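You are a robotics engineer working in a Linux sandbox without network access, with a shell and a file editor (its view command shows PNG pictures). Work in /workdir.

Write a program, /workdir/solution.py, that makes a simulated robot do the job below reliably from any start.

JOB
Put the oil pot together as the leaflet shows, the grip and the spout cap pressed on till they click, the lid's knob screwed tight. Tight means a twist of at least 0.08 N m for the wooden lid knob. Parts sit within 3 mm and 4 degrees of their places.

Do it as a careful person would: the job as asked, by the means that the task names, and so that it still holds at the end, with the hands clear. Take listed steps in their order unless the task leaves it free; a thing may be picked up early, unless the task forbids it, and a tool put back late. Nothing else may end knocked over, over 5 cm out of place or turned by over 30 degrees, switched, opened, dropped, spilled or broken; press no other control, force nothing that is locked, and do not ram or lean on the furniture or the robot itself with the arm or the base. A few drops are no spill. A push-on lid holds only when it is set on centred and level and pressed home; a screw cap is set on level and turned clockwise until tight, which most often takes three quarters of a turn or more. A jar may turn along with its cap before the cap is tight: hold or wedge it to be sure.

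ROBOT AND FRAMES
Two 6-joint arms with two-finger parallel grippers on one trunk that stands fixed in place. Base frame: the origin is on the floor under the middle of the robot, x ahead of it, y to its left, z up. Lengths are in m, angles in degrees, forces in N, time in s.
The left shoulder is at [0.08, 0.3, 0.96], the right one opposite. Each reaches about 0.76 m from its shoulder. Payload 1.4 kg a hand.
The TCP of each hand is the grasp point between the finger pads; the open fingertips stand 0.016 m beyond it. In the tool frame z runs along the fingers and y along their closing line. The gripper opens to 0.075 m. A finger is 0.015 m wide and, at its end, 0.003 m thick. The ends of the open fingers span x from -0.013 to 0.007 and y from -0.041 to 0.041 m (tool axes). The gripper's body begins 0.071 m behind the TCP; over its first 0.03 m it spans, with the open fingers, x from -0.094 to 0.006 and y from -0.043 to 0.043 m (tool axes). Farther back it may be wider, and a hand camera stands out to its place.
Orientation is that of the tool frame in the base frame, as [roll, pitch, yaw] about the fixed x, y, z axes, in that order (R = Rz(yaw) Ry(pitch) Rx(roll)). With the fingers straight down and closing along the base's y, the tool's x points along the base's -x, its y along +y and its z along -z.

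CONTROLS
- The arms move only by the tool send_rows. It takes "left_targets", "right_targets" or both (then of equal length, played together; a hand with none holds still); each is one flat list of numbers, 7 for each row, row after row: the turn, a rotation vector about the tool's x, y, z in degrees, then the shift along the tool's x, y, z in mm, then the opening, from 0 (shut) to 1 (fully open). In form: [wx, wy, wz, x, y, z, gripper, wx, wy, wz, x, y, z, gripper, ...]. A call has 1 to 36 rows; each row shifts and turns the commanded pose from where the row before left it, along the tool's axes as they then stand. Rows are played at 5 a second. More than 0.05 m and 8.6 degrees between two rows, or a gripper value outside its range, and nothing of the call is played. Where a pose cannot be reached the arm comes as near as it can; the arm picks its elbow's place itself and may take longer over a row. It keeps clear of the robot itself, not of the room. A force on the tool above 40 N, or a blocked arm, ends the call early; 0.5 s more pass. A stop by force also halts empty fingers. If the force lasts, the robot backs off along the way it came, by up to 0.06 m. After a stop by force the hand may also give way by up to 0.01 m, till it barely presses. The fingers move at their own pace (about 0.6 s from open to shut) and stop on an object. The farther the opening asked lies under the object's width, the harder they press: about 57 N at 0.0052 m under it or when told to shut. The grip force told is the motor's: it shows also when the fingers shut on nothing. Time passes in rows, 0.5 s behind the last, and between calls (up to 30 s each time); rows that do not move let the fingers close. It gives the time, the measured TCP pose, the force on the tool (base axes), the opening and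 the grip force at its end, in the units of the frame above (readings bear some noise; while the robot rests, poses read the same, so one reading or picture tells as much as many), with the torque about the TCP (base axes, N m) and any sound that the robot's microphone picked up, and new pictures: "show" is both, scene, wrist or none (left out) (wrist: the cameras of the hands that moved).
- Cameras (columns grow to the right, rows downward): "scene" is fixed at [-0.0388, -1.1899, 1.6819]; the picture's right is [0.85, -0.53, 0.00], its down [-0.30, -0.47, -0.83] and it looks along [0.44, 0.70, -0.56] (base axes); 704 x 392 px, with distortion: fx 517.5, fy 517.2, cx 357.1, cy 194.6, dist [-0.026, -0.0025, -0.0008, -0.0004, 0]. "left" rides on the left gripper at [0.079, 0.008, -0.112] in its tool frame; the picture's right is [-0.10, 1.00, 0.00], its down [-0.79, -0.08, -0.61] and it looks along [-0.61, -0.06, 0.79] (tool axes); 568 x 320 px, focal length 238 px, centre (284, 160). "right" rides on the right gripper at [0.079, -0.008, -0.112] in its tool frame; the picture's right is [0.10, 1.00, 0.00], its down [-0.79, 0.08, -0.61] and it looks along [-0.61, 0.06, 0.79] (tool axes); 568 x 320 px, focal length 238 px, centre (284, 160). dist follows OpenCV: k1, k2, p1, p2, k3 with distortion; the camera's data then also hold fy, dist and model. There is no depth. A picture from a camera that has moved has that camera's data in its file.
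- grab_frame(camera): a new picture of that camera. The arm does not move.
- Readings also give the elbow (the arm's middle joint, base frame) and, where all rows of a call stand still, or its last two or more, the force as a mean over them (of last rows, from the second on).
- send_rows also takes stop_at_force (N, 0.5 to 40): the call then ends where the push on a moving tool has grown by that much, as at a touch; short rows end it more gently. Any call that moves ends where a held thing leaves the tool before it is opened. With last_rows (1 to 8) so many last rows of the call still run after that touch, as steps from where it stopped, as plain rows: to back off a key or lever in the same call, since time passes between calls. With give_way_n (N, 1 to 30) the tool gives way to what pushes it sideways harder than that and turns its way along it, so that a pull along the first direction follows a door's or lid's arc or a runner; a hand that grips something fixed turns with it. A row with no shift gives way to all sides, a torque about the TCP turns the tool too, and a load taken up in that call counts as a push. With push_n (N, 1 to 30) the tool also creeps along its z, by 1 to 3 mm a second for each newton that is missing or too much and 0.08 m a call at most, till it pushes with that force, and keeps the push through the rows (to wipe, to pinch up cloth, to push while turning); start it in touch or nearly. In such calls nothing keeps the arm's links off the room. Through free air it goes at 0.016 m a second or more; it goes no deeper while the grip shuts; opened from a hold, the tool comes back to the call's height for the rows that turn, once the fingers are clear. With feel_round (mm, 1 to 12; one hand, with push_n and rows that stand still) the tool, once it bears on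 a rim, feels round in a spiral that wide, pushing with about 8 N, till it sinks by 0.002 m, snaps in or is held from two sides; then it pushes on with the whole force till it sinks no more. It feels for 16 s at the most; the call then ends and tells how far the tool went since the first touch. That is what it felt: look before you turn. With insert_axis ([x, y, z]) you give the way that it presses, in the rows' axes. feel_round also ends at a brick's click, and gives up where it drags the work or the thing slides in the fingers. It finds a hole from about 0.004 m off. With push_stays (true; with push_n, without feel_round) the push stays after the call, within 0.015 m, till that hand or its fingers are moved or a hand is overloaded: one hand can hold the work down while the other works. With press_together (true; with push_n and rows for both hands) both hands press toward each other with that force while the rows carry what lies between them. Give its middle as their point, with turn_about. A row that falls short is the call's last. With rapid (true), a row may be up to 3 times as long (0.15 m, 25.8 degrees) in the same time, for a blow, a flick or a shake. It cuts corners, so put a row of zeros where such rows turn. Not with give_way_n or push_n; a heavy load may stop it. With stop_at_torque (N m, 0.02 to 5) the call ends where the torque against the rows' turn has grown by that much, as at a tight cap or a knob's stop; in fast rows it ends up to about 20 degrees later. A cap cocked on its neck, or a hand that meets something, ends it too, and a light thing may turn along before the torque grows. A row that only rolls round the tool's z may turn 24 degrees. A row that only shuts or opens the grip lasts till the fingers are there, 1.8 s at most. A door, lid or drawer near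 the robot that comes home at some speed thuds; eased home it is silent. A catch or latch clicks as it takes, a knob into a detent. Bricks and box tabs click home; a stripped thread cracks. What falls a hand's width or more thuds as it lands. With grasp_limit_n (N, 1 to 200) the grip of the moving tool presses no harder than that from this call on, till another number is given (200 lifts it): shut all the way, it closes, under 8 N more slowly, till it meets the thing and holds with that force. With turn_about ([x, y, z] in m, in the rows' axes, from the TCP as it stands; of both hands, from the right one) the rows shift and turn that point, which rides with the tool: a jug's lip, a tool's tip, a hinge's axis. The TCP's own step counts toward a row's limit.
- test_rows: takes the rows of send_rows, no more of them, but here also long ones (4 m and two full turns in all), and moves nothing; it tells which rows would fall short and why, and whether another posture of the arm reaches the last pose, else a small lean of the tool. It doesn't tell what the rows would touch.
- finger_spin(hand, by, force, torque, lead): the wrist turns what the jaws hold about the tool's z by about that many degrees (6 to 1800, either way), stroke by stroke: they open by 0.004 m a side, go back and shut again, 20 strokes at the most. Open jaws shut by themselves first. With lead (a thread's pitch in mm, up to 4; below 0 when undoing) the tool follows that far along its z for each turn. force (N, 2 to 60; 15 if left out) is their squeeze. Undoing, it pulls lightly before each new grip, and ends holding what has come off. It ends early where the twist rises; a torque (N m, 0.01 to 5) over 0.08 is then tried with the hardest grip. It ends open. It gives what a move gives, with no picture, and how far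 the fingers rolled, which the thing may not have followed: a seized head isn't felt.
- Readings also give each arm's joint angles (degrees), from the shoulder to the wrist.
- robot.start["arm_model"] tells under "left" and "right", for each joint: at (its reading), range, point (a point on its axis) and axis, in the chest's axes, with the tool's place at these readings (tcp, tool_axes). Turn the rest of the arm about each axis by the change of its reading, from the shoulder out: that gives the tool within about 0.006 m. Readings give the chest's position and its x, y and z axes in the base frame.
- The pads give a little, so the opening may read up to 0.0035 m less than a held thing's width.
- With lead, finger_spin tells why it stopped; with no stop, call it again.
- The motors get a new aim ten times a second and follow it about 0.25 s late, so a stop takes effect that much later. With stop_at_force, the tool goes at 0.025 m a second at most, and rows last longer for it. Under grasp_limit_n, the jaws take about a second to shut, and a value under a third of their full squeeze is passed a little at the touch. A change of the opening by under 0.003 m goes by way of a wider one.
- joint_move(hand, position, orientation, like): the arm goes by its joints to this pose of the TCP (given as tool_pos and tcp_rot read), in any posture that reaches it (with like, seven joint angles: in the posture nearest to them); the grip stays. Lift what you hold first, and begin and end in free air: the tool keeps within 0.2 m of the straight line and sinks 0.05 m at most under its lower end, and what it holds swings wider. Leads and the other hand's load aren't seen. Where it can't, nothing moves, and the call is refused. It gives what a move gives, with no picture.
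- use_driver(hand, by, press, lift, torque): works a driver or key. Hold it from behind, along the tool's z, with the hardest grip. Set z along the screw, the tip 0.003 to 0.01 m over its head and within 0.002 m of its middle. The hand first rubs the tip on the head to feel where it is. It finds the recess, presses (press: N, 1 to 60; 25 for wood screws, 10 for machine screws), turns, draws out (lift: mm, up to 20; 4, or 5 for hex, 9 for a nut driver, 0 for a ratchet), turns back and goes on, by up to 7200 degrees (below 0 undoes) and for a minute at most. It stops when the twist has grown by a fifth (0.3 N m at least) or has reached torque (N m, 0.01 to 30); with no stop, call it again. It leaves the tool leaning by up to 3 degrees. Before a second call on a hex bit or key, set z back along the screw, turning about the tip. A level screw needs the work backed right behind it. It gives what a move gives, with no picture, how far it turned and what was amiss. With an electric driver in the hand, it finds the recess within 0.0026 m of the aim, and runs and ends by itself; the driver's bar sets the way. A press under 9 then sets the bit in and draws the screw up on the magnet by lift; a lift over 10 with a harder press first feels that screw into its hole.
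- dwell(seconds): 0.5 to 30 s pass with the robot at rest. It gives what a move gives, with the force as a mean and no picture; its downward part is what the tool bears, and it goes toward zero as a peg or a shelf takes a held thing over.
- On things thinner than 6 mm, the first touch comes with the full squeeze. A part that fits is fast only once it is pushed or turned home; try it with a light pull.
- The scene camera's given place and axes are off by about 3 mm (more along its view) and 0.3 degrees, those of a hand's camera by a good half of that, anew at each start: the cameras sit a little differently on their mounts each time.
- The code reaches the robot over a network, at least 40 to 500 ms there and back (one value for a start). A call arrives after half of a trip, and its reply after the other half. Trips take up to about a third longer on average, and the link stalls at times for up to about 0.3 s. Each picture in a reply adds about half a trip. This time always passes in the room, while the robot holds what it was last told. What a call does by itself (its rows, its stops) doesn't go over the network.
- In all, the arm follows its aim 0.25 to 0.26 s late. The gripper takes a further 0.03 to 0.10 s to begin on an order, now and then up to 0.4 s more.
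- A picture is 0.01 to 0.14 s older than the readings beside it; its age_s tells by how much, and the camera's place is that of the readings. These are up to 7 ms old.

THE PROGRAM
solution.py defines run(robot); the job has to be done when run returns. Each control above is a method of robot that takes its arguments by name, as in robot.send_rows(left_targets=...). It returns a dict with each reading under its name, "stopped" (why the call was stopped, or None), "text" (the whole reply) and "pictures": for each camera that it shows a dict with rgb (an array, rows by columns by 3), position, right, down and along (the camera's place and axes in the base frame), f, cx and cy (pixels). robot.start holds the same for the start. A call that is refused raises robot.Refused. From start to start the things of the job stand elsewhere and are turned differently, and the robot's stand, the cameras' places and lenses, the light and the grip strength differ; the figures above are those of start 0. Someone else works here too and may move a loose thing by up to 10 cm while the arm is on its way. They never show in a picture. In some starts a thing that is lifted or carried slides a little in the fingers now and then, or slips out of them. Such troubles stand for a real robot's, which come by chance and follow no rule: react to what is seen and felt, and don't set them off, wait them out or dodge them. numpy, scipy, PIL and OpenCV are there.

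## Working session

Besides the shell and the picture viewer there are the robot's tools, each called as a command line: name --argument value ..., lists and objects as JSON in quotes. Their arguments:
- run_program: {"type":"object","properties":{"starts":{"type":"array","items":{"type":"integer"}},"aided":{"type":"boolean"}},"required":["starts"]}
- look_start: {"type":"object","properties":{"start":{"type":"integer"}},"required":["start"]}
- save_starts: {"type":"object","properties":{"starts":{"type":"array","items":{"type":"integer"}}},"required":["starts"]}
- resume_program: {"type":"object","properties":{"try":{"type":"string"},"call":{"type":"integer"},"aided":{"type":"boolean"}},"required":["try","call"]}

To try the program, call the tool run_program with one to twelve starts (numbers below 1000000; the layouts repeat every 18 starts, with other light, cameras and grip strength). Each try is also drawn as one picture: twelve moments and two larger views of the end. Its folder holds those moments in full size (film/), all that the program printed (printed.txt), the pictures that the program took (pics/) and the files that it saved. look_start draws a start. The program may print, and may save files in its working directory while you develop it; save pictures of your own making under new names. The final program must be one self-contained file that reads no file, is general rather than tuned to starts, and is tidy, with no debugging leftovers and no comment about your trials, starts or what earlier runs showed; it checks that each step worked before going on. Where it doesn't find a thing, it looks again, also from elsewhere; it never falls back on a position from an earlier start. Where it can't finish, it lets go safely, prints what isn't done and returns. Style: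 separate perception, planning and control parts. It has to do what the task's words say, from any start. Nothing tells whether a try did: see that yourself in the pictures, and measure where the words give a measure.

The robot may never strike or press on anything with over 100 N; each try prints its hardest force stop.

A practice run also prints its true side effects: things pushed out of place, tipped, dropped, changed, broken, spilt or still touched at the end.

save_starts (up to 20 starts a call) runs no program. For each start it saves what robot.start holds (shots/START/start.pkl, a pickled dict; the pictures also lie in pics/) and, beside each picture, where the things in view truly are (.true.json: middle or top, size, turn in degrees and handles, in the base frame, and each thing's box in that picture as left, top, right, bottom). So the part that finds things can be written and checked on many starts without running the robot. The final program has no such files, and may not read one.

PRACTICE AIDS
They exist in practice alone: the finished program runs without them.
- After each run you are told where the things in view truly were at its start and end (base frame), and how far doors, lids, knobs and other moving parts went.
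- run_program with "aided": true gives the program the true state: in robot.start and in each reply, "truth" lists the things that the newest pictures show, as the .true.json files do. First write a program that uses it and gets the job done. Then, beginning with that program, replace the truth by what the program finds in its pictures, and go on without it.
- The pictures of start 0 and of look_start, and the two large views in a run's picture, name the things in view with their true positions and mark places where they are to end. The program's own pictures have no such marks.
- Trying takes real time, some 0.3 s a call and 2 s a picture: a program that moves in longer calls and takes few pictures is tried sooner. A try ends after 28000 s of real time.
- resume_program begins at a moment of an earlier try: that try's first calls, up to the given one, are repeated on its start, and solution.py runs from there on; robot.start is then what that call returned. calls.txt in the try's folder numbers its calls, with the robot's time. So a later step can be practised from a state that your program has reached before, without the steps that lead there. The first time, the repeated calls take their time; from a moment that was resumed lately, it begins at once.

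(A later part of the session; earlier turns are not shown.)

```bash
cd /workdir && cat src/c_vision.py src/d_filter.py
```

```text
# ======================================================================================
# Perception: pictures and edge fitting
# ======================================================================================

# log(red / green) of each material; shadows hardly change it.
HUE = np.array([-0.45, 1.2, 0.55, 0.03, 0.0, 0.0])

# Convex pieces of a finger in tool axes (mm), y counting outward from its pad.
FINGER = [np.array(piece) * MM for piece in (
    [(4, 0, 17), (-5, 0, 17), (4, 3, 17), (-5, 3, 17), (7, 0, -25), (-32, 0, -25), (6, 12, -25), (-32, 12, -25)],
    [(7, 0, -25), (-32, 0, -25), (6, 12, -25), (-32, 12, -25), (7, 0, -72), (-85, 0, -72), (6, 21, -72), (-85, 21, -72)],
)]
PALM = np.array(list(itertools.product((-94, 2), (-46, 46), (-66, -125)))) * MM

Edges = namedtuple("Edges", "points pixels normals sides ring scale")
Fit = namedtuple("Fit", "pose information gradient share count")


def hue(colours):
    return np.log((colours[..., 0] + 6) / (colours[..., 1] + 6))


def lightness(colours):
    return np.log(colours.mean(-1) + 10)


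def hand_pieces(opening):
    return [PALM] + [(piece + [0, opening / 2, 0]) * [1, side, 1] for piece in FINGER for side in (-1, 1)]


class View:
    """One picture with its lens, and what the hands hide of it."""

    def __init__(self, camera, picture, readings):
        self.camera, self.readings = camera, readings
        self.rgb = np.asarray(picture["rgb"], np.float32)
        self.size = np.array(self.rgb.shape[1::-1])
        self.focal = np.array([picture["f"], picture.get("fy", picture["f"])])
        self.centre = np.array([picture["cx"], picture["cy"]]) - 0.5
        self.distortion = picture.get("dist")
        axes = np.column_stack([picture["right"], picture["down"], picture["along"]])
        self.told_pose = step_to_pose(pose_to_step(frame(picture["position"], axes)))
        self.hidden = np.zeros(self.rgb.shape[:2], np.uint8)

    def project(self, points):
        """Pixels of points given in the camera's axes."""
        xy = points[..., :2] / np.maximum(points[..., 2:], 0.005)
        if self.distortion is not None:
            k1, k2, p1, p2, k3 = self.distortion
            xy = np.clip(xy, -1.8, 1.8)
            x, y, r2 = xy[..., 0], xy[..., 1], (xy ** 2).sum(-1)
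            bounded = np.minimum(r2, 3.0)
            gain = 1 + bounded * (k1 + bounded * (k2 + bounded * k3))
            xy = np.stack([x * gain + 2 * p1 * x * y + p2 * (r2 + 2 * x * x),
                           y * gain + 2 * p2 * x * y + p1 * (r2 + 2 * y * y)], -1)
        return xy * self.focal + self.centre

    def hide(self, pieces):
        """Marks what the convex pieces (camera's axes) cover."""
        self.hidden[:] = 0
        for piece in pieces:
            if (piece[:, 2] > 0.02).sum() > 3:
                pixels = self.project(piece[piece[:, 2] > 0.02])
                cv2.fillConvexPoly(self.hidden, cv2.convexHull(np.round(pixels).astype(np.int32)), 1)
        self.hidden = cv2.dilate(self.hidden, np.ones((5, 5), np.uint8))

    def shows(self, pixels):
        inside = ((pixels > 2) & (pixels < self.size - 3)).all(-1)
        index = np.clip(np.round(pixels), 0, self.size - 1).astype(int)
        return inside & (self.hidden[index[..., 1], index[..., 0]] == 0)

    def colours(self, pixels):
        """Colours at a two-dimensional array of pixels."""
        return cv2.remap(self.rgb, pixels.astype(np.float32), None, cv2.INTER_LINEAR, borderMode=cv2.BORDER_REPLICATE)


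def cast_all(placed, rays):
    """Depth and material of the nearest of the (shape, pose in the camera) along each ray."""
    hits = [shape.cast(inverse(pose)[:3, 3], rays @ pose[:3, :3]) for shape, pose in placed]
    depth, material = (np.array(column) for column in zip(*hits))
    return depth.min(0), material[depth.argmin(0), np.arange(len(rays))]


def visible_edges(view, shape, pose, others, spacing=2.5):
    """The edges that the shape shows at this pose in the camera, with the materials on their two sides."""
    pixel = max(pose[2, 3], 0.08) / view.focal[0]
    points, tangents, ring = shape.outline(inverse(pose)[:3, 3], spacing * pixel)
    seen, tangents = apply(pose, points), tangents @ pose[:3, :3].T
    across = np.cross(tangents, seen)
    across /= length(across)[:, None]
    depth, material = cast_all([(shape, pose)] + others, np.vstack([seen - 1e-4 * across, seen + 1e-4 * across]))
    buried = ((1 - depth.reshape(2, -1)) * length(seen)).min(0)
    keep = (buried < np.where(ring, 3, 0.5) * MM) & (seen[:, 2] > 0.04)
    pixels = view.project(seen)
    along = view.project(seen + 1e-4 * tangents) - pixels
    sideways = (view.project(seen + 1e-4 * across) - pixels) / 1e-4
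    normals = along[:, ::-1] * [1, -1] / (length(along)[:, None] + 1e-12)
    scale = (normals * sideways).sum(1)
    edges = Edges(points, pixels, normals * np.sign(scale)[:, None], material.reshape(2, -1).T, ring, np.abs(scale))
    return select(edges, keep)


def select(edges, keep):
    return Edges(*(column[keep] for column in edges))


def expected_steps(edges):
    """Signs of the steps in hue and in lightness across each edge, 0 where they are not known."""
    change = HUE[edges.sides[:, 1]] - HUE[edges.sides[:, 0]]
    dark, light = edges.sides == BLACK, edges.sides == CREAM
    return (np.sign(change) * (np.abs(change) > 0.2) * ~edges.ring,
            (dark[:, 0] & light[:, 1]) * 1.0 - (dark[:, 1] & light[:, 0]))


def is_telling(edges):
    hue_sign, light_sign = expected_steps(edges)
    return (hue_sign != 0) | (light_sign != 0) | edges.ring


def edge_strength(edges, before, middle, after):
    """From 0 to 1, how well the colours across each edge (edges by trials by 3) match what it should show."""
    hue_sign, light_sign = (sign[:, None] for sign in expected_steps(edges))
    hue_before, hue_after = hue(before), hue(after)
    light_step = lightness(after) - lightness(before)
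    warm = HUE[edges.sides].max(1)[:, None]
    warm_seen = np.maximum(hue_before, hue_after)
    by_hue = np.clip(hue_sign * (hue_after - hue_before) / (0.16 + 0.2 * warm) - 0.3, 0, 1)
    by_hue *= np.where(warm > 0.2, warm_seen > 0.1 * warm, np.abs(warm_seen) < 0.28)
    by_light = np.clip(light_sign * light_step / 0.4 - 0.3, 0, 1)
    by_shade = np.clip(np.abs(light_step) / 0.25 - 0.25, 0, 0.7)
    by_ring = np.clip((hue(middle) - np.maximum(hue_before, hue_after)) / 0.06 - 0.2, 0, 1) * (hue(middle) > 0.02)
    return np.where(edges.ring[:, None], by_ring, np.where(hue_sign, by_hue, np.where(light_sign, by_light, by_shade)))


def edge_candidates(view, shape, edges, reach):
    """Offsets (px) along each edge's normal at which the picture has such an edge, and their strengths."""
    pad = 10
    offsets = np.arange(-2 * reach - pad, 2 * reach + pad + 1) / 2
    across = edges.pixels[:, None] + offsets[:, None] * edges.normals[:, None]
    along = (edges.normals[:, ::-1] * [1, -1])[:, None]
    colours = sum(view.colours(across + k * along) for k in (-1, 0, 1)) / 3
    slopes = gaussian_filter1d(colours, 1.3, axis=1, order=1)
    colours = gaussian_filter1d(colours, 0.7, axis=1)
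    rows, columns = np.arange(len(across))[:, None], np.arange(pad - 1, len(offsets) - pad + 1)
    response = length(slopes)[:, columns]
    half = np.zeros((len(across), 1), int)
    if edges.ring.any():
        half[edges.ring, 0] = np.clip(np.round(edges.scale[edges.ring] * shape.ring[2]), 2, 5)
        redder = slopes[..., 0] - slopes[..., 1]
        both = np.sqrt(np.maximum(redder[rows, columns - half], 0) * np.maximum(-redder[rows, columns + half], 0))
        response = np.where(edges.ring[:, None], both, response)
    left, middle, right = response[:, :-2], response[:, 1:-1], response[:, 2:]
    peak = (middle > left) & (middle >= right)
    columns = columns[1:-1]
    strength = edge_strength(edges, colours[rows, columns - half - 3], colours[:, columns], colours[rows, columns + half + 3])
    return offsets[columns] + peak * 0.25 * (right - left) / np.maximum(2 * middle - left - right, 1e-6), strength * peak


def pose_jacobian(view, pose, edges):
    """How each edge moves along its normal (px) with a shift and turn of the part in its own axes."""
    seen = apply(pose, edges.points)
    slope = np.stack([((view.project(seen + 1e-5 * axis) - edges.pixels) * edges.normals).sum(1)
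                      for axis in pose[:3, :3].T], 1) / 1e-5
    return np.hstack([slope, np.cross(edges.points, slope)])


def best_shift(edges, strength, reach):
    """Each edge's offset (px) under the shift of the whole outline that meets most candidates."""
    grid = np.array(list(itertools.product(np.arange(-reach, reach + 1), repeat=2)))
    grid = grid[length(grid) <= reach]
    telling = is_telling(edges)
    spread = gaussian_filter1d(maximum_filter1d(strength[telling], 5, axis=1), 1.5, axis=1)
    index = np.round(2 * (edges.normals[telling] @ grid.T + reach)).astype(int)
    score = np.take_along_axis(spread, index, 1).sum(0) * (1 - 0.15 * length(grid) / reach)
    return edges.normals @ grid[score.argmax()]


def fit_shape(view, shape, guess, covariance, others, reach):
    """Fits the shape's pose in the camera to the picture, starting within reach (px) of the guess."""
    prior = np.zeros((7, 7))
    prior[:6, :6], prior[6, 6] = np.linalg.inv(covariance), 1 / 0.2 ** 2  # the last is the outline's bleed, px
    pose = guess
    for stage, widths in enumerate(((3.0, 2.5, 2.0, 1.5), (1.5, 1.1, 0.8), (0.8, 0.7, 0.7))):
        edges = visible_edges(view, shape, pose, others)
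        edges = select(edges, view.shows(edges.pixels))
        telling = is_telling(edges)
        if telling.sum() < 8:
            return None
        offsets, strength = edge_candidates(view, shape, edges, reach + 3 if stage == 0 else 5)
        jacobian = np.c_[pose_jacobian(view, pose, edges), expected_steps(edges)[0]]
        to_guess = np.r_[pose_to_step(inverse(pose) @ guess), 0]
        expected = best_shift(edges, strength[:, 6:-6], reach) if stage == 0 else np.zeros(len(telling))
        trust = np.where(edges.ring, 2.0, np.where(telling, 1.0, 0.5 * (stage > 0))) / 0.7 ** 2
        for width in widths:
            liking = strength * np.exp(-0.5 * ((offsets - expected[:, None]) / width) ** 2)
            found = offsets[np.arange(len(offsets)), liking.argmax(1)]
            weighted = jacobian.T * liking.max(1) * trust / max(1.0, width ** 2)
            information, gradient = weighted @ jacobian, weighted @ found
            step = np.linalg.solve(information + prior, gradient + prior @ to_guess)
            expected = jacobian @ step
        pose = pose @ step_to_pose(step[:6])
    met = telling & (liking.max(1) > 0.25)
    gradient = gradient - information[:, :6] @ step[:6]
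    bleed = information[:6, 6] / (information[6, 6] + prior[6, 6])
    return Fit(pose, information[:6, :6] - np.outer(bleed, information[6, :6]), gradient[:6] - bleed * gradient[6],
               met.sum() / telling.sum(), met.sum())


# ======================================================================================
# Perception: where the hands, the cameras and the parts truly are
# ======================================================================================

Reading = namedtuple("Reading", "pose joints opening force")


def read_hand(reply, hand):
    axes = Rotation.from_euler("xyz", reply[hand + "_tcp_rot"], degrees=True).as_matrix()
    return Reading(frame(reply[hand + "_tool_pos"], axes), np.radians(reply[hand + "_joint angles"])[Chain.JOINTS],
                   reply[hand + "_gripper_width"], np.array(reply.get(hand + "_mean force", reply[hand + "_force"])))


def spread(level, height, tilt, yaw):
    """Standard deviations of a pose, from mm and degrees."""
    return np.array([level * MM, level * MM, height * MM, tilt * DEG, tilt * DEG, yaw * DEG])


class Estimate:
    """A Kalman filter over the arms' joint errors, the cameras' mounts and the poses of the parts.

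    A part's pose is kept relative to its carrier: the room (None), a hand or another part.
    """

    PLAY = np.array([0.12, 0.08, 0.08, 0.15, 0.2, 0.2]) * DEG

    def __init__(self, chains):
        self.chains = chains
        blocks = {"scene": spread(3, 6, 0.35, 0.35)}
        for hand in HANDS:
            blocks[hand, "offset"] = np.array([2.0, 1.5, 1.5, 2.5, 2.0, 2.0]) * DEG
            blocks[hand, "sag"] = np.full(3, 2.5 * DEG)
            blocks[hand, "play"] = self.PLAY
            blocks[hand] = spread(2, 2.5, 0.25, 0.25)
        blocks.update({name: spread(1, 1, 1, 1) for name in SHAPES})
        ends = np.cumsum([len(block) for block in blocks.values()])
        self.at = {key: slice(end - len(block), end) for (key, block), end in zip(blocks.items(), ends)}
        self.mean = np.zeros(ends[-1])
        self.covariance = np.diag(np.concatenate(list(blocks.values())) ** 2)
        self.readings, self.local, self.carrier = {}, {}, {}

    def note(self, reply):
        """Takes up new readings; the play of the joints is forgotten as they move."""
        readings = {hand: read_hand(reply, hand) for hand in HANDS}
        for hand, before in self.readings.items():
            kept = np.exp(-0.02 - np.abs(readings[hand].joints - before.joints).max() / (6 * DEG))
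            self.fade((hand, "play"), kept, self.PLAY * np.sqrt(1 - kept ** 2))
        self.readings = readings

    def fade(self, key, kept, deviation):
        at = self.at[key]
        self.mean[at] *= kept
        self.covariance[at] *= kept
        self.covariance[:, at] *= kept
        self.covariance[at, at] += np.diag(deviation ** 2) if deviation.ndim == 1 else deviation @ deviation.T

    def place(self, name, carrier, local, deviation):
        """Starts the part's pose afresh."""
        self.carrier[name], self.local[name] = carrier, local
        self.fade(name, 0.0, deviation)

    def loosen(self, name, deviation):
        self.fade(name, 1.0, deviation)

    def forget(self, name):
        self.local.pop(name, None)
        self.carrier.pop(name, None)

    def hand_over(self, name, carrier):
        """The part stays where it is but from now on rides with this carrier."""
        local, twists = self.relative(self.locate(carrier), self.locate(name))
        change = np.eye(len(self.mean))
        change[self.at[name]] = twists
        self.covariance = change @ self.covariance @ change.T
        self.carrier[name], self.local[name] = carrier, local

    def joint_errors(self, hand, joints):
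        """True minus read angles, and the levers by which gravity bends the three pitch joints."""
        pose, twists = self.chains[hand].forward(joints)
        levers = (skew(pose[:3, 3]) @ twists[3:] - twists[:3])[2, 1:4]
        errors = self.mean[self.at[hand, "offset"]] + self.mean[self.at[hand, "play"]]
        errors[1:4] += self.mean[self.at[hand, "sag"]] * levers
        return pose, errors, levers

    def correction(self, hand, joints):
        """What turns the hand's read pose into the true one, and its twists by the filter's state."""
        read, errors, levers = self.joint_errors(hand, joints)
        true, by_joint = self.chains[hand].forward(joints + errors)
        twists = np.zeros((6, len(self.mean)))
        twists[:, self.at[hand, "offset"]] = twists[:, self.at[hand, "play"]] = by_joint
        twists[:, self.at[hand, "sag"]] = by_joint[:, 1:4] * levers
        return true @ inverse(read), twists

    def locate(self, name, readings=None):
        """Pose of a hand or part (None: the room) in the base frame, and its twists by the state."""
        if name is None:
            return np.eye(4), np.zeros((6, len(self.mean)))
        if name in HANDS:
            reading = (readings or self.readings)[name]
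            change, twists = self.correction(name, reading.joints)
            return change @ reading.pose, twists
        pose, twists = self.locate(self.carrier[name], readings)
        return self.adjusted(name, pose @ self.local[name], twists)

    def locate_camera(self, view):
        hand = view.camera
        change, twists = self.correction(hand, view.readings[hand].joints) if hand in HANDS else self.locate(None)
        return self.adjusted(view.camera, change @ view.told_pose, twists)

    def adjusted(self, key, pose, twists):
        pose = pose @ step_to_pose(self.mean[self.at[key]])
        twists[:, self.at[key]] = adjoint(pose)
        return pose, twists

    @staticmethod
    def relative(viewer, thing):
        return inverse(viewer[0]) @ thing[0], adjoint(inverse(thing[0])) @ (thing[1] - viewer[1])

    def in_view(self, view, name):
        return self.relative(self.locate_camera(view), self.locate(name, view.readings))

    def pose(self, name):
        return self.locate(name)[0]

    def fuse(self, view, name, fit, gate):
        """Takes up a fit, unless it is more surprising (chi square) than the gate. Tells whether it did."""
        floor = np.diag(spread(1, 1, 0, 0) * length(fit.pose[:3, 3]) * 0.8 + spread(0, 0, 0.15, 0.1)) ** 2
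        damping = np.linalg.inv(np.eye(6) + fit.information @ floor)
        information, gradient = damping @ fit.information, damping @ fit.gradient
        before = self.mean
        for _ in range(3):
            pose, twists = self.in_view(view, name)
            residual = gradient - information @ (pose_to_step(inverse(fit.pose) @ pose) + twists @ (before - self.mean))
            shared = self.covariance @ twists.T
            gain = np.linalg.inv(np.eye(6) + information @ twists @ shared)
            pull = gain @ residual
            self.mean = before + shared @ pull
        self.surprise = pull @ twists @ shared @ pull
        if self.surprise > gate:
            self.mean = before
            return False
        self.covariance = self.covariance - shared @ gain @ information @ shared.T
        self.covariance = (self.covariance + self.covariance.T) / 2
        for part in self.local:
            self.local[part] = self.local[part] @ step_to_pose(self.mean[self.at[part]])
            self.mean[self.at[part]] = 0
        return True
```

```bash
cd /workdir && cat dev/base0.py dev/off.py dev/t1.py dev/geo.py
```

```text
import numpy as np, pickle
from scipy.spatial.transform import Rotation as Rot
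REAL=[0,1,3,4,5,6]
def rotv(v):
    a=np.linalg.norm(v)
    if a<1e-12: return np.eye(3)
    k=v/a; K=np.array([[0,-k[2],k[1]],[k[2],0,-k[0]],[-k[1],k[0],0]])
    return np.eye(3)+np.sin(a)*K+(1-np.cos(a))*K@K
def logr(R): return Rot.from_matrix(R).as_rotvec()
class Kin:
    def __init__(s,start,h):
        m=start['arm_model'][h]; C=np.array(start['chest axes']).T; o=np.array(start['chest position'])
        s.q0=np.radians(m['at'])[REAL]; s.lim=np.radians(m['range'])[REAL]
        s.pt=np.array(m['point'])[REAL]@C.T+o; s.ax=np.array(m['axis'])[REAL]@C.T
        s.ax/=np.linalg.norm(s.ax,axis=1)[:,None]
        s.p0=C@m['tcp']+o; s.R0=Rot.from_matrix(C@np.array(m['tool_axes']).T).as_matrix()
    def fk(s,q,jac=False):
        R=np.eye(3);t=np.zeros(3);A=[];P=[]
        for i in range(6):
            A.append(R@s.ax[i]);P.append(R@s.pt[i]+t)
            Ri=rotv(s.ax[i]*(q[i]-s.q0[i])); t=t+R@(s.pt[i]-Ri@s.pt[i]); R=R@Ri
        p=R@s.p0+t
        if not jac: return p,R@s.R0
        A=np.array(A);P=np.array(P)
        return p,R@s.R0,np.vstack([np.cross(A,p-P).T,A.T])
    def ik(s,p,R,q=None):
        q=np.radians([0,30,70,50,90,0]) if q is None else q.copy()
        for i in range(60):
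            pp,RR,J=s.fk(q,True); e=np.r_[p-pp,logr(R@RR.T)*0.2]; J[3:]*=0.2
            if np.linalg.norm(e)<1e-5: return q
            d=np.linalg.solve(J.T@J+1e-5*np.eye(6),J.T@e); d*=min(1,0.3/np.abs(d).max())
            q=np.clip(q+d,s.lim[:,0],s.lim[:,1]); q[2]=max(q[2],np.radians(16))
        return None
DOWN=np.diag([-1.,1,-1])
def ori(yaw,pitch=0): return Rot.from_euler('z',yaw,degrees=True).as_matrix()@Rot.from_euler('y',-pitch,degrees=True).as_matrix()@DOWN
LOG=[]
def pose(r,h):
    return np.array(r[h+'_tool_pos']), Rot.from_euler('xyz',r[h+'_tcp_rot'],degrees=True).as_matrix()
def keep(r,tag=''):
    LOG.append(dict(r,tag=tag)); return r
def dump(): pickle.dump(LOG,open('log.pkl','wb'))
TR={}
def see(r):
    t=r.get('truth')
    if isinstance(t,dict): t=t.get('things')
    for th in t or []: TR[th['name']]=th
class Arm:
    def __init__(s,robot,h):
        s.robot=robot; s.h=h; s.last=robot.start; s.p,s.R=pose(robot.start,h); s.g=1.0; s.k=Kin(robot.start,h); s.base=s.k.pt[0]
    def q(s): return np.radians(s.last[s.h+'_joint angles'])[REAL]
    def az(s,p): return np.degrees(np.arctan2(p[1]-s.base[1],p[0]-s.base[0]))
    def mintilt(s,p,yaw=None,t0=0):
        yaw=s.az(p) if yaw is None else yaw
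        for t in range(t0,80,2):
            q=s.k.ik(np.array(p),ori(yaw,t))
            if q is not None and q[3]<np.radians(84) and q[2]>np.radians(25): return t
    def go(s,p,R,g=None,show='none',hold=1,step=0.04,tag='',**kw):
        p=np.array(p,float)
        if g is not None: s.g=g
        rv=Rot.from_matrix(s.R.T@R).as_rotvec()
        n=int(max(1,np.ceil(np.linalg.norm(p-s.p)/step),np.ceil(np.degrees(np.linalg.norm(rv))/8)))
        rows=[];Rc=s.R;q=s.q()
        for i in range(n):
            rows+=list(np.degrees(rv/n))+list(Rc.T@(p-s.p)/n*1000)+[s.g]
            Rc=Rc@rotv(rv/n)
            q=s.k.ik(s.p+(p-s.p)*(i+1)/n,Rc,q)
            if q is None: print('unreachable',tag,p); return None
        rows+=[0,0,0,0,0,0,s.g]*hold
        r=s.robot.send_rows(**{s.h+'_targets':[float(x) for x in rows]},show=show,**kw)
        s.p,s.R=p,R; s.last=r; see(r)
        if r['stopped'] or 'out of reach' in r['text']:
            print('STOP',r['stopped']); s.p,s.R=pose(r,s.h)
        keep(dict(r,cmd=(p,R),hand=s.h),tag)
        return r
import sys,pickle,glob,time,os
for f in sorted(glob.glob('/workdir/src/[a-z]_*.py')): exec(compile(open(f).read(),f,'exec'))
np.set_printoptions(suppress=True,linewidth=200,precision=2)
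TN={'pot':'oil pot','cup':'filter cup','lid':'oil pot lid','strainer':'mesh strainer','cartridge':'charcoal cartridge','grip':'wooden grip','knob':'wooden lid knob','cap':'spout cap'}
def truepose(n,th):
    T=upright(th['centre'][:2]+[th['foot_top_z'][0]],th['yaw']*DEG)
    return T@frame({'pot':[-0.007,0,0],'strainer':[0,0.0135,0]}.get(n,[0,0,0]))
def load(run): return pickle.load(open(f'/workdir/runs/{run}/log.pkl','rb'))
def truths(L):
    T={}
    for r in L:
        for th in r.get('truth') or []: T.setdefault(th['name'],th)
    return {n:truepose(n,T[t]) for n,t in TN.items() if t in T}
def overlay(view,placed,S=3,cands=False):
    im=cv2.resize(view.rgb.astype(np.uint8),None,fx=S,fy=S,interpolation=cv2.INTER_CUBIC)
    cs,_=cv2.findContours(cv2.resize(view.hidden,None,fx=S,fy=S,interpolation=cv2.INTER_NEAREST),cv2.RETR_LIST,cv2.CHAIN_APPROX_SIMPLE); cv2.drawContours(im,cs,-1,(0,120,255),1)
    for i,(sh,T) in enumerate(placed):
        if T[2,3]<0.03: continue
        e=visible_edges(view,sh,T,placed[:i]+placed[i+1:]); e=select(e,view.shows(e.pixels))
        for p,t,g in zip(e.pixels,is_telling(e),e.ring):
            cv2.circle(im,tuple(np.round(((p+.5)*S-.5)*16).astype(int)),14,(0,255,255) if g else (255,255,0) if t else (80,80,255),-1,cv2.LINE_AA,4)
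    return im
def save(ims,out,cols=1):
    h=max(i.shape[0] for i in ims);w=max(i.shape[1] for i in ims); W=np.zeros((h*((len(ims)+cols-1)//cols),w*cols,3),np.uint8)
    for k,i in enumerate(ims): W[k//cols*h:k//cols*h+i.shape[0],k%cols*w:k%cols*w+i.shape[1]]=i
    cv2.imwrite('/workdir/pics/'+out,W[...,::-1])
exec(open('/workdir/dev/off.py').read())
def track(run,verbose=True):
    L=load(run); TP=truths(L); E=Estimate({h:Chain(L[0],h) for h in HANDS}); out=[]
    for n,T in TP.items(): E.place(n,None,T,spread(1,0.2,0.1,1))
    for i,r in enumerate(L):
        if 'left_tool_pos' in r: E.note(r)
        for c,p in (r.get('pictures') or {}).items():
            if i==0 and c!='scene': continue
            v=View(c,p,E.readings); msg=''
            C=inverse(E.locate_camera(v)[0]); v.hide([apply(C@E.pose(h),pc) for h in HANDS for pc in hand_pieces(E.readings[h].opening)])
            fits={}
            for n in ('cup','pot','strainer','cartridge','grip','knob','cap','lid'):
                T,G=E.in_view(v,n); cov=G@E.covariance@G.T
                if T[2,3]<0.05 or (c!='scene' and length(T[:3,3])>0.5): continue
                reach=int(np.clip(3*np.sqrt(np.trace(cov[:3,:3]))*v.focal[0]/T[2,3]+3,4,40))
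                f=fit_shape(v,SHAPES[n],T,cov*4+np.diag(spread(1,1,0.5,0.5)**2),[(SHAPES[m],E.in_view(v,m)[0]) for m in TP if m!=n],reach)
                if f is None: continue
                ok=f.share>0.5 and f.count>15 and E.fuse(v,n,f,60)
                if f.share>0.5 and f.count>15: fits[n]=f
                msg+=f" {n}:{f.share:.2f}/{f.count}"+(f"/{E.surprise:.0f}" if ok else '!')
            if verbose: print(i,c[0],msg)
            out.append((i,v,{n:E.in_view(v,n)[0] for n in TP},fits))
    for h in HANDS: print(h,E.mean[E.at[h,'offset']]/DEG,E.mean[E.at[h,'sag']]/DEG,E.mean[E.at[h]]/spread(1,1,1,1))
    print({n:(pose_to_step(inverse(TP[n])@E.pose(n))/spread(1,1,1,1))[[0,1,2,5]].round(1).tolist() for n in TP})
    return out
if __name__=='__main__':
    t=time.time(); out=track(sys.argv[1]); print(time.time()-t)
    ids=[int(a) for a in sys.argv[2:]]
    save([overlay(v,[(SHAPES[n],T) for n,T in P.items()])[::-1,::-1][300:] for i,v,P,f in out if i in ids],'a.png')
__name__='x'
exec(open('/workdir/dev/t1.py').read())
import json
TEMPL={
'pot':('''Shape([profile(CREAM, (0, 0), ({rb}, 0), ({rw}, {zb}), ({rw}, {zr}), ({ri}, {zr}), ({ri}, 3), (0, 3)),
                  profile(STEEL, (0, 0), ({fr}, 0), ({fr}, {cz0}), ({cr}, {cz0}), ({cr}, {cz1}), ({pr}, {cz1}), ({pr}, {pz0}),
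                          ({pr1}, {pz1}), (0, {pz1}), x={px}),
                  profile(CREAM, (0, 60), ({tr}, 60), ({tr}, {sz0}), ({sr}, {sz0}), ({sr}, {sz1}), ({nr}, {sz1}), ({nr}, {nz0}),
                          ({nr1}, {nz1}), ({hr}, {nz1}), (0, {nz1}, BLACK), x={sx})],
                 plates=[(57, 88, -{aw}, {aw}, {az})], ring=({rr}, {zr}, 3))''',
 dict(rb=55,rw=57,zb=2,zr=99,ri=55,fr=7,cz0=16,cr=12,cz1=22,pr=5,pz0=61,pr1=4,pz1=62,px=96,tr=7,sz0=78,sr=11,sz1=82,nr=7,nz0=91.5,nr1=5.8,nz1=93,hr=4.4,sx=-84,aw=8,az=21,rr=56.5)),
'cup':('''Shape([profile(RED, (0, 0), ({fr}, 0), ({fr}, {z1}), ({r1}, {z1}), ({r2}, {z2}), ({r2}, {z3}), ({rf}, {z3}), ({rf}, {z4}),
                          ({r3}, {z4}), ({r3}, {zt}), ({r4}, {zt}), ({r4}, {z5}), ({r5}, {z6}), ({r5}, {z7}), (0, {z7}))])''',
 dict(fr=31,z1=32,r1=51,r2=52,z2=33,z3=56,rf=60,z4=58,r3=52,zt=78,r4=50.5,z5=34,r5=29.5,z6=33.5,z7=2)),
'lid':('''Shape([profile(CREAM, (0, 0), ({r0}, 0), ({r0}, {zr}), ({rr}, {zr}), ({rb}, {z1}), ({rb}, {z2}, STEEL), ({rs}, {z2}, STEEL),
                          ({rs}, {z3}, STEEL), (0, {z3}, STEEL))], ring=({rr}, {zr}, 2))''',
 dict(r0=36,zr=18,rr=55.3,rb=11,z1=20,z2=28,rs=3,z3=35)),
'strainer':('''Shape([profile(STEEL, (0, 0), ({r0}, 0), ({r1}, {z1}), ({rf}, {z1}), ({rf}, {zt}), ({r2}, {zt}), ({r3}, {z3}), (0, {z3}))],
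                      plates=[(-{aw}, {aw}, -{al}, -54, {az})])''',dict(r0=31,r1=49,z1=23.5,rf=55.5,zt=25,r2=47,r3=30,z3=2,aw=11,al=82.5,az=25)),
'cartridge':('''Shape([profile(CREAM, (0, 0), ({r0}, 0), ({r1}, {z0}), ({r1}, {z1}), ({r1}, {z2}, BLACK), ({r1}, {z3}), ({r2}, {zt}),
                                (0, {zt}))])''',dict(r0=26,r1=28,z0=2,z1=7,z2=33,z3=39,r2=26.5,zt=42)),
'grip':('''Shape([profile(WOOD, (0, 0), ({r}, 0), ({r}, {z1}), ({r2}, {zt}), (0, {zt}))])''',dict(r=13.7,z1=60,r2=9,zt=66)),
'knob':('''Shape([profile(WOOD, (0, 0), ({r0}, 0), ({r0}, {z0}), ({r}, {z1}), ({r}, {z2}), ({r2}, {zt}), (0, {zt}))])''',dict(r0=11,z0=12,r=16.8,z1=13,z2=22,r2=12.5,zt=26)),
'cap':('''Shape([profile(RED, (0, 0), ({r}, 0), ({r}, {z1}), ({r2}, {zt}), (0, {zt}))])''',dict(r=10.8,z1=16.5,r2=9.5,zt=18)),
}
FIX={'cup':['zt'],'lid':['z3'],'cartridge':['zt'],'grip':['zt'],'knob':['zt'],'cap':['zt'],'pot':['ri'],'strainer':['zt']}
PAR={n:{k:float(x) for k,x in v[1].items()} for n,v in TEMPL.items()}
if os.path.exists('/workdir/dev/par.json'):
    for n,v in json.load(open('/workdir/dev/par.json')).items(): PAR[n].update({k:x for k,x in v.items() if k in PAR[n]})
def build(n,p): return eval(TEMPL[n][0].format(**p))
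def dpoints(n,pts,ring):
    s=build(n,PAR[n]); rho=np.hypot(pts[:,:1]-s.x,pts[:,1:2]); t=np.clip(((rho-s.r)*s.dr+(pts[:,2:]-s.z)*s.dz)/(s.dr**2+s.dz**2),0,1)
    d=np.hypot(rho-s.r-t*s.dr,pts[:,2:]-s.z-t*s.dz); k=d.argmin(1); I=np.arange(len(pts)); t=t[I,k]; plate=(d[I,k]>1e-4)&~ring
    u=np.c_[pts[:,0]-s.x[k],pts[:,1],0*t]/rho[I,k][:,None]
    def pos(a):
        P=u*(a.r[k]+t*a.dr[k])[:,None]+np.c_[a.x[k],0*t,a.z[k]+t*a.dz[k]]
        if ring.any(): P[ring]=u[ring]*a.ring[0]+[0,0,a.ring[1]]
        if plate.any():
            o=s.plates[0];b=a.plates[0]; P[plate]=np.c_[b[0]+(pts[plate,0]-o[0])/(o[1]-o[0])*(b[1]-b[0]),b[2]+(pts[plate,1]-o[2])/(o[3]-o[2])*(b[3]-b[2]),0*t[plate]+b[4]]
        return P
    return np.stack([(pos(build(n,dict(PAR[n],**{q:v+0.01})))-pos(s))/0.01 for q,v in PAR[n].items()],-1)
for it in range(int(sys.argv[1])):
    for n in PAR: SHAPES[n]=build(n,PAR[n])
    out=sum((track(r,False) for r in sys.argv[2:]),[])
    for n in PAR:
        m=len(PAR[n]); data=[]
        for i,v,P,fits in out:
            if n not in fits or v.camera=='scene' or length(fits[n].pose[:3,3])>0.33: continue
            T=fits[n].pose; e=visible_edges(v,SHAPES[n],T,[(SHAPES[k],P[k]) for k in P if k!=n],1.5); e=select(e,v.shows(e.pixels))
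            o,st=edge_candidates(v,SHAPES[n],e,6); Jp=pose_jacobian(v,T,e); Js=np.einsum('ni,nik->nk',Jp[:,:3],dpoints(n,e.points,e.ring))
            data.append([o,st,np.c_[Jp,expected_steps(e)[0]],Js,np.zeros(len(o)),np.r_[pose_to_step(inverse(T)@P[n]),0]])
        W0=np.diag(1/np.r_[spread(1,1,0.4,0.4),0.15]**2); w=np.array([1e4 if q in FIX[n] else 1/1.5**2 for q in PAR[n]]); d0=np.array([TEMPL[n][1][q]-v for q,v in PAR[n].items()])
        for width in (2.5,2,1.5,1.2,1,0.8,0.7,0.7):
            H=np.diag(w);g=w*d0;back=[]
            for o,st,Jp,Js,ex,tg in data:
                lk=st*np.exp(-.5*((o-ex[:,None])/width)**2); f=o[np.arange(len(o)),lk.argmax(1)]; wt=lk.max(1)/1.0
                A=np.linalg.inv((Jp.T*wt)@Jp+W0);B=(Jp.T*wt)@Js;gp=(Jp.T*wt)@f+W0@tg
                H+=(Js.T*wt)@Js-B.T@A@B; g+=(Js.T*wt)@f-B.T@A@gp; back.append((A,B,gp))
            d=np.linalg.solve(H,g)
            for D,(A,B,gp) in zip(data,back): D[4]=D[2]@A@(gp-B@d)+D[3]@d
        sd=np.sqrt(np.diag(np.linalg.inv(H)))
        for q,x in zip(PAR[n],d): PAR[n][q]+=x
        if it==int(sys.argv[1])-1: print(n,len(data),' '.join(f'{q}={v:.1f}({s:.1f})' for (q,v),s in zip(PAR[n].items(),sd)))
json.dump(PAR,open('/workdir/dev/par.json','w'))
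open('/workdir/src/b_shapes.py','w').write('SHAPES = {\n'+''.join(f'    "{n}": '+TEMPL[n][0].format(**{q:f'{round(v,1):g}' for q,v in PAR[n].items()})+',\n' for n in PAR)+'}\n\n')
```

View /workdir/start0/pics/000_scene.png

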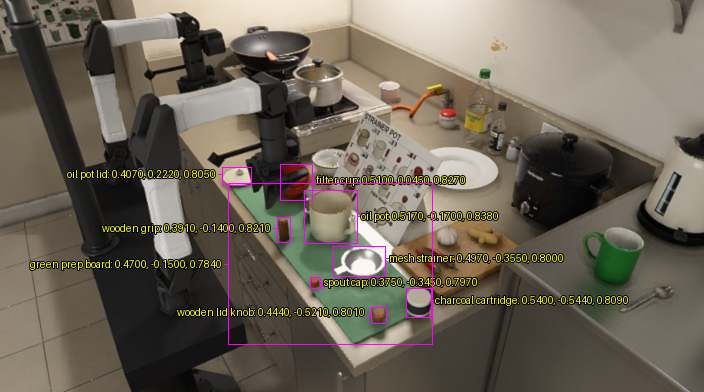

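```bash
cd /workdir && cat dev/e1.py dev/e2.py dev/e3.py dev/lm.py; ls runs/*; ls pics
```

```text
def run(robot):
    import os; print(os.getcwd(), os.path.exists('/workdir/dev/kin.py'))
    see(robot.start); keep(robot.start,'start'); print(type(robot.start['truth']))
    A={h:Arm(robot,h) for h in ('left','right')}
    for a in A.values():
        a.go([0.30,a.p[1],0.98],ori(0,5)); a.go([0.28,a.base[1]*1.3,1.0],ori(np.sign(a.base[1])*20,5),show='wrist',tag='park')
    see(keep(robot.grab_frame(camera='scene'),'scene'))
    for h,names in (('right',['wooden lid knob','charcoal cartridge','mesh strainer','oil pot']),('left',['oil pot lid','filter cup','oil pot'])):
        a=A[h]
        names=names+[n for n in ('spout cap','wooden grip') if (TR[n]['centre'][1]>0)==(h=='left')]
        for yaw in (-20,10,40):
            yaw*=-np.sign(a.base[1])
            a.go([a.base[0]+0.33*np.cos(np.radians(yaw)),a.base[1]+0.33*np.sin(np.radians(yaw)),0.99],ori(yaw,4),show='wrist',tag='survey')
        for n in names:
            c=np.array(TR[n]['centre']); top=TR[n]['foot_top_z'][1]; az=a.az(c)
            hi=np.r_[c[:2],0.95]; t=a.mintilt(hi,t0=10)
            a.go(hi,ori(az,t+3),show='wrist',tag=n+' hi')
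            c=np.array(TR[n]['centre'])
            lo=np.r_[c[:2],top+0.03]; t2=a.mintilt(lo)
            a.go(lo,ori(az,t2),show='wrist',tag=n+' lo')
            a.go(lo,ori(az,max(t2+10,30)),show='wrist',tag=n+' side')
            if n=='oil pot':
                for d in (-30,30): a.go(lo+[0,0,0.015],ori(az+d,max(t2+14,30)),show='wrist',tag=n+' side')
            a.go(hi,ori(az,t+3),tag=n+' hi')
        a.go([0.28,a.base[1]*1.3,1.0],ori(np.sign(a.base[1])*20,5),show='wrist',tag='park')
    dump()
def run(robot):
    see(robot.start); keep(robot.start,'start')
    A={h:Arm(robot,h) for h in ('left','right')}
    for a in A.values():
        a.go([0.30,a.p[1],0.98],ori(0,5)); a.go([0.28,a.base[1]*1.3,1.0],ori(np.sign(a.base[1])*20,5),show='wrist',tag='park')
    a=A['right']
    def err(r): 
        p,R=pose(r,a.h); return ((p-a.p)*1000).round(1),np.degrees(logr(R@a.R.T)).round(1),r[a.h+'_force']
    a.go([0.33,-0.18,0.96],ori(25,0),show='wrist',tag='handle')
    c=np.array(TR['oil pot']['centre']); y=np.radians(TR['oil pot']['yaw']); u=np.array([np.cos(y),np.sin(y),0])
    peg=c+u*0.09; sp=c-u*0.09
    for z,yaw,t in ((0.91,25,0),(0.90,25,25),(0.905,70,25),(0.90,70,50),(0.91,25,20),(0.905,-20,35),(0.93,25,20)):
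        a.go(np.r_[peg[:2],z],ori(yaw,t),show='wrist',tag='handle')
    for z,yaw,t in ((0.93,20,22),(0.915,60,35),(0.915,70,50),(0.93,20,25)):
        a.go(np.r_[sp[:2],z],ori(yaw,t),show='wrist',tag='spout')
    p0=np.array([0.5,-0.1,0.96]); R=ori(25,30)
    print('arrive',*err(a.go(p0,R)))
    for d in ([1,0,0],[0,1,0],[0,0,1]):
        for k in (1,2,3,4,6,8,7,6,5,4,2,0):
            print(d,k,*err(a.go(p0+np.array(d)*k/1000,R,hold=0)))
    a.go([0.42,-0.36,0.95],ori(0,10)); a.go([0.41,-0.36,0.83],ori(0,0))
    for g in (1,0.7,0.35,0): a.go(a.p,a.R,g=g,hold=4,show='wrist',tag=f'g{g}')
    a.go([0.38,-0.36,0.95],ori(0,5)); a.go([0.25,-0.5,0.98],ori(-45,5))
    for g in (0,0.35,0.7,1): a.go(a.p,a.R,g=g,hold=4,show='wrist',tag=f'g{g}')
    a=A['left']
    for g in (0,0.35,0.7,1): a.go(a.p,a.R,g=g,hold=4,show='wrist',tag=f'g{g}')
    a.go([0.40,0.30,0.95],ori(0,20),show='wrist',tag='lid');a.go([0.42,0.30,0.86],ori(0,50),show='wrist',tag='lid'); a.go([0.43,0.24,0.835],ori(-10,58),show='wrist',tag='lid')
    a.go([0.47,0.17,0.84],ori(-40,55),show='wrist',tag='cup');a.go([0.47,0.17,0.95],ori(-40,45),show='wrist',tag='cup')
    a.go([0.36,0.03,0.99],ori(-80,45),show='wrist',tag='other')
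    A['right'].go([0.34,-0.3,0.98],ori(0,5));A['right'].go([0.37,-0.12,0.95],ori(5,10))
    a.go(a.p,a.R,show='both',tag='other')
    a.go([0.33,0.12,1.04],ori(-80,48),show='both',tag='other')
    dump()
np.set_printoptions(suppress=True,linewidth=200,precision=2)
def run(robot):
    a=Arm(robot,'right')
    a.go([0.30,a.p[1],0.98],ori(0,5))
    def err(t,r): 
        p,R=pose(r,a.h); q=a.k.ik(p,R); qc=a.k.ik(a.p,a.R)
        print(t,r['time_s'],((p-a.p)*1000).round(1),'e',np.degrees(q-qc).round(2),'q',np.degrees(q-q0).round(2))
    p0=np.array([0.5,-0.2,0.96]); R=ori(15,30); q0=a.k.ik(p0,R)
    err('arrive',a.go(p0,R,hold=0))
    for i in range(3): err('dwell',robot.dwell(seconds=0.5))
    err('dwell',robot.dwell(seconds=3));err('dwell',robot.dwell(seconds=3))
    for i in range(4): err('zero',a.go(p0,R,hold=0))
    err('zero10',a.go(p0,R,hold=10))
    for j in range(5):
        for d in (0.15,0.3,0.45,0.6,0.45,0.3,0.15,0):
            q=q0.copy(); q[j]+=np.radians(d)*(1,1,1,2,2)[j]
            err(f'j{j} {d}',a.go(*a.k.fk(q),hold=0))
        err('dwell',robot.dwell(seconds=2))
    for d in ([0,0,-.02],[0,0,0],[0,0.02,0],[0,0,0],[-.02,0,0],[0,0,0]):
        err(str(d),a.go(p0+d,R,hold=0,step=0.004)); err('dwell',robot.dwell(seconds=2))
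#!/usr/bin/env python3
"""lm.py run out cols scale idx...   montage from log.pkl (rotated)"""
import sys,pickle
from PIL import Image, ImageDraw
L=pickle.load(open(f'/workdir/runs/{sys.argv[1]}/log.pkl','rb'))
if len(sys.argv)==2:
    print('; '.join(f"{i}:{r['tag']}" for i,r in enumerate(L) if r.get('pictures'))); sys.exit()
out,cols,scale=sys.argv[2],int(sys.argv[3]),float(sys.argv[4]); ids=sys.argv[5:]; crop=None
if ids[0].startswith('crop='): crop=[int(v) for v in ids[0][5:].split(',')]; ids=ids[1:]
ims=[]
for i in ids:
    r=L[int(i)]
    for c,p in r['pictures'].items():
        im=Image.fromarray(p['rgb'])
        if c!='scene': im=im.rotate(180)
        if crop: im=im.crop(crop)
        im=im.resize((int(im.width*scale),int(im.height*scale)),Image.LANCZOS)
        ImageDraw.Draw(im).text((3,3),f"{i} {c} {r['tag']}",fill=(255,255,0)); ims.append(im)
w=max(i.width for i in ims);h=max(i.height for i in ims)
W=Image.new('RGB',(w*cols,h*((len(ims)+cols-1)//cols)))
for i,im in enumerate(ims): W.paste(im,((i%cols)*w,(i//cols)*h))
W.save('/workdir/pics/'+out)
runs/002_start0:
calls.txt
film
film.png
pics
printed.txt
solution.py

runs/003_start4:
pics

runs/004_start2:
ba.pkl
calls.txt
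film
film.png
log.pkl
pics
printed.txt
solution.py

runs/004_start5:
ba.pkl
calls.txt
film
film.png
log.pkl
pics
printed.txt
solution.py

runs/005_start4:
calls.txt
film
film.png
log.pkl
pics
printed.txt
solution.py

runs/006_start4:
calls.txt
film
film.png
pics
printed.txt
solution.py
a.png
b.png
m0.png
m1.png
m2.png
```

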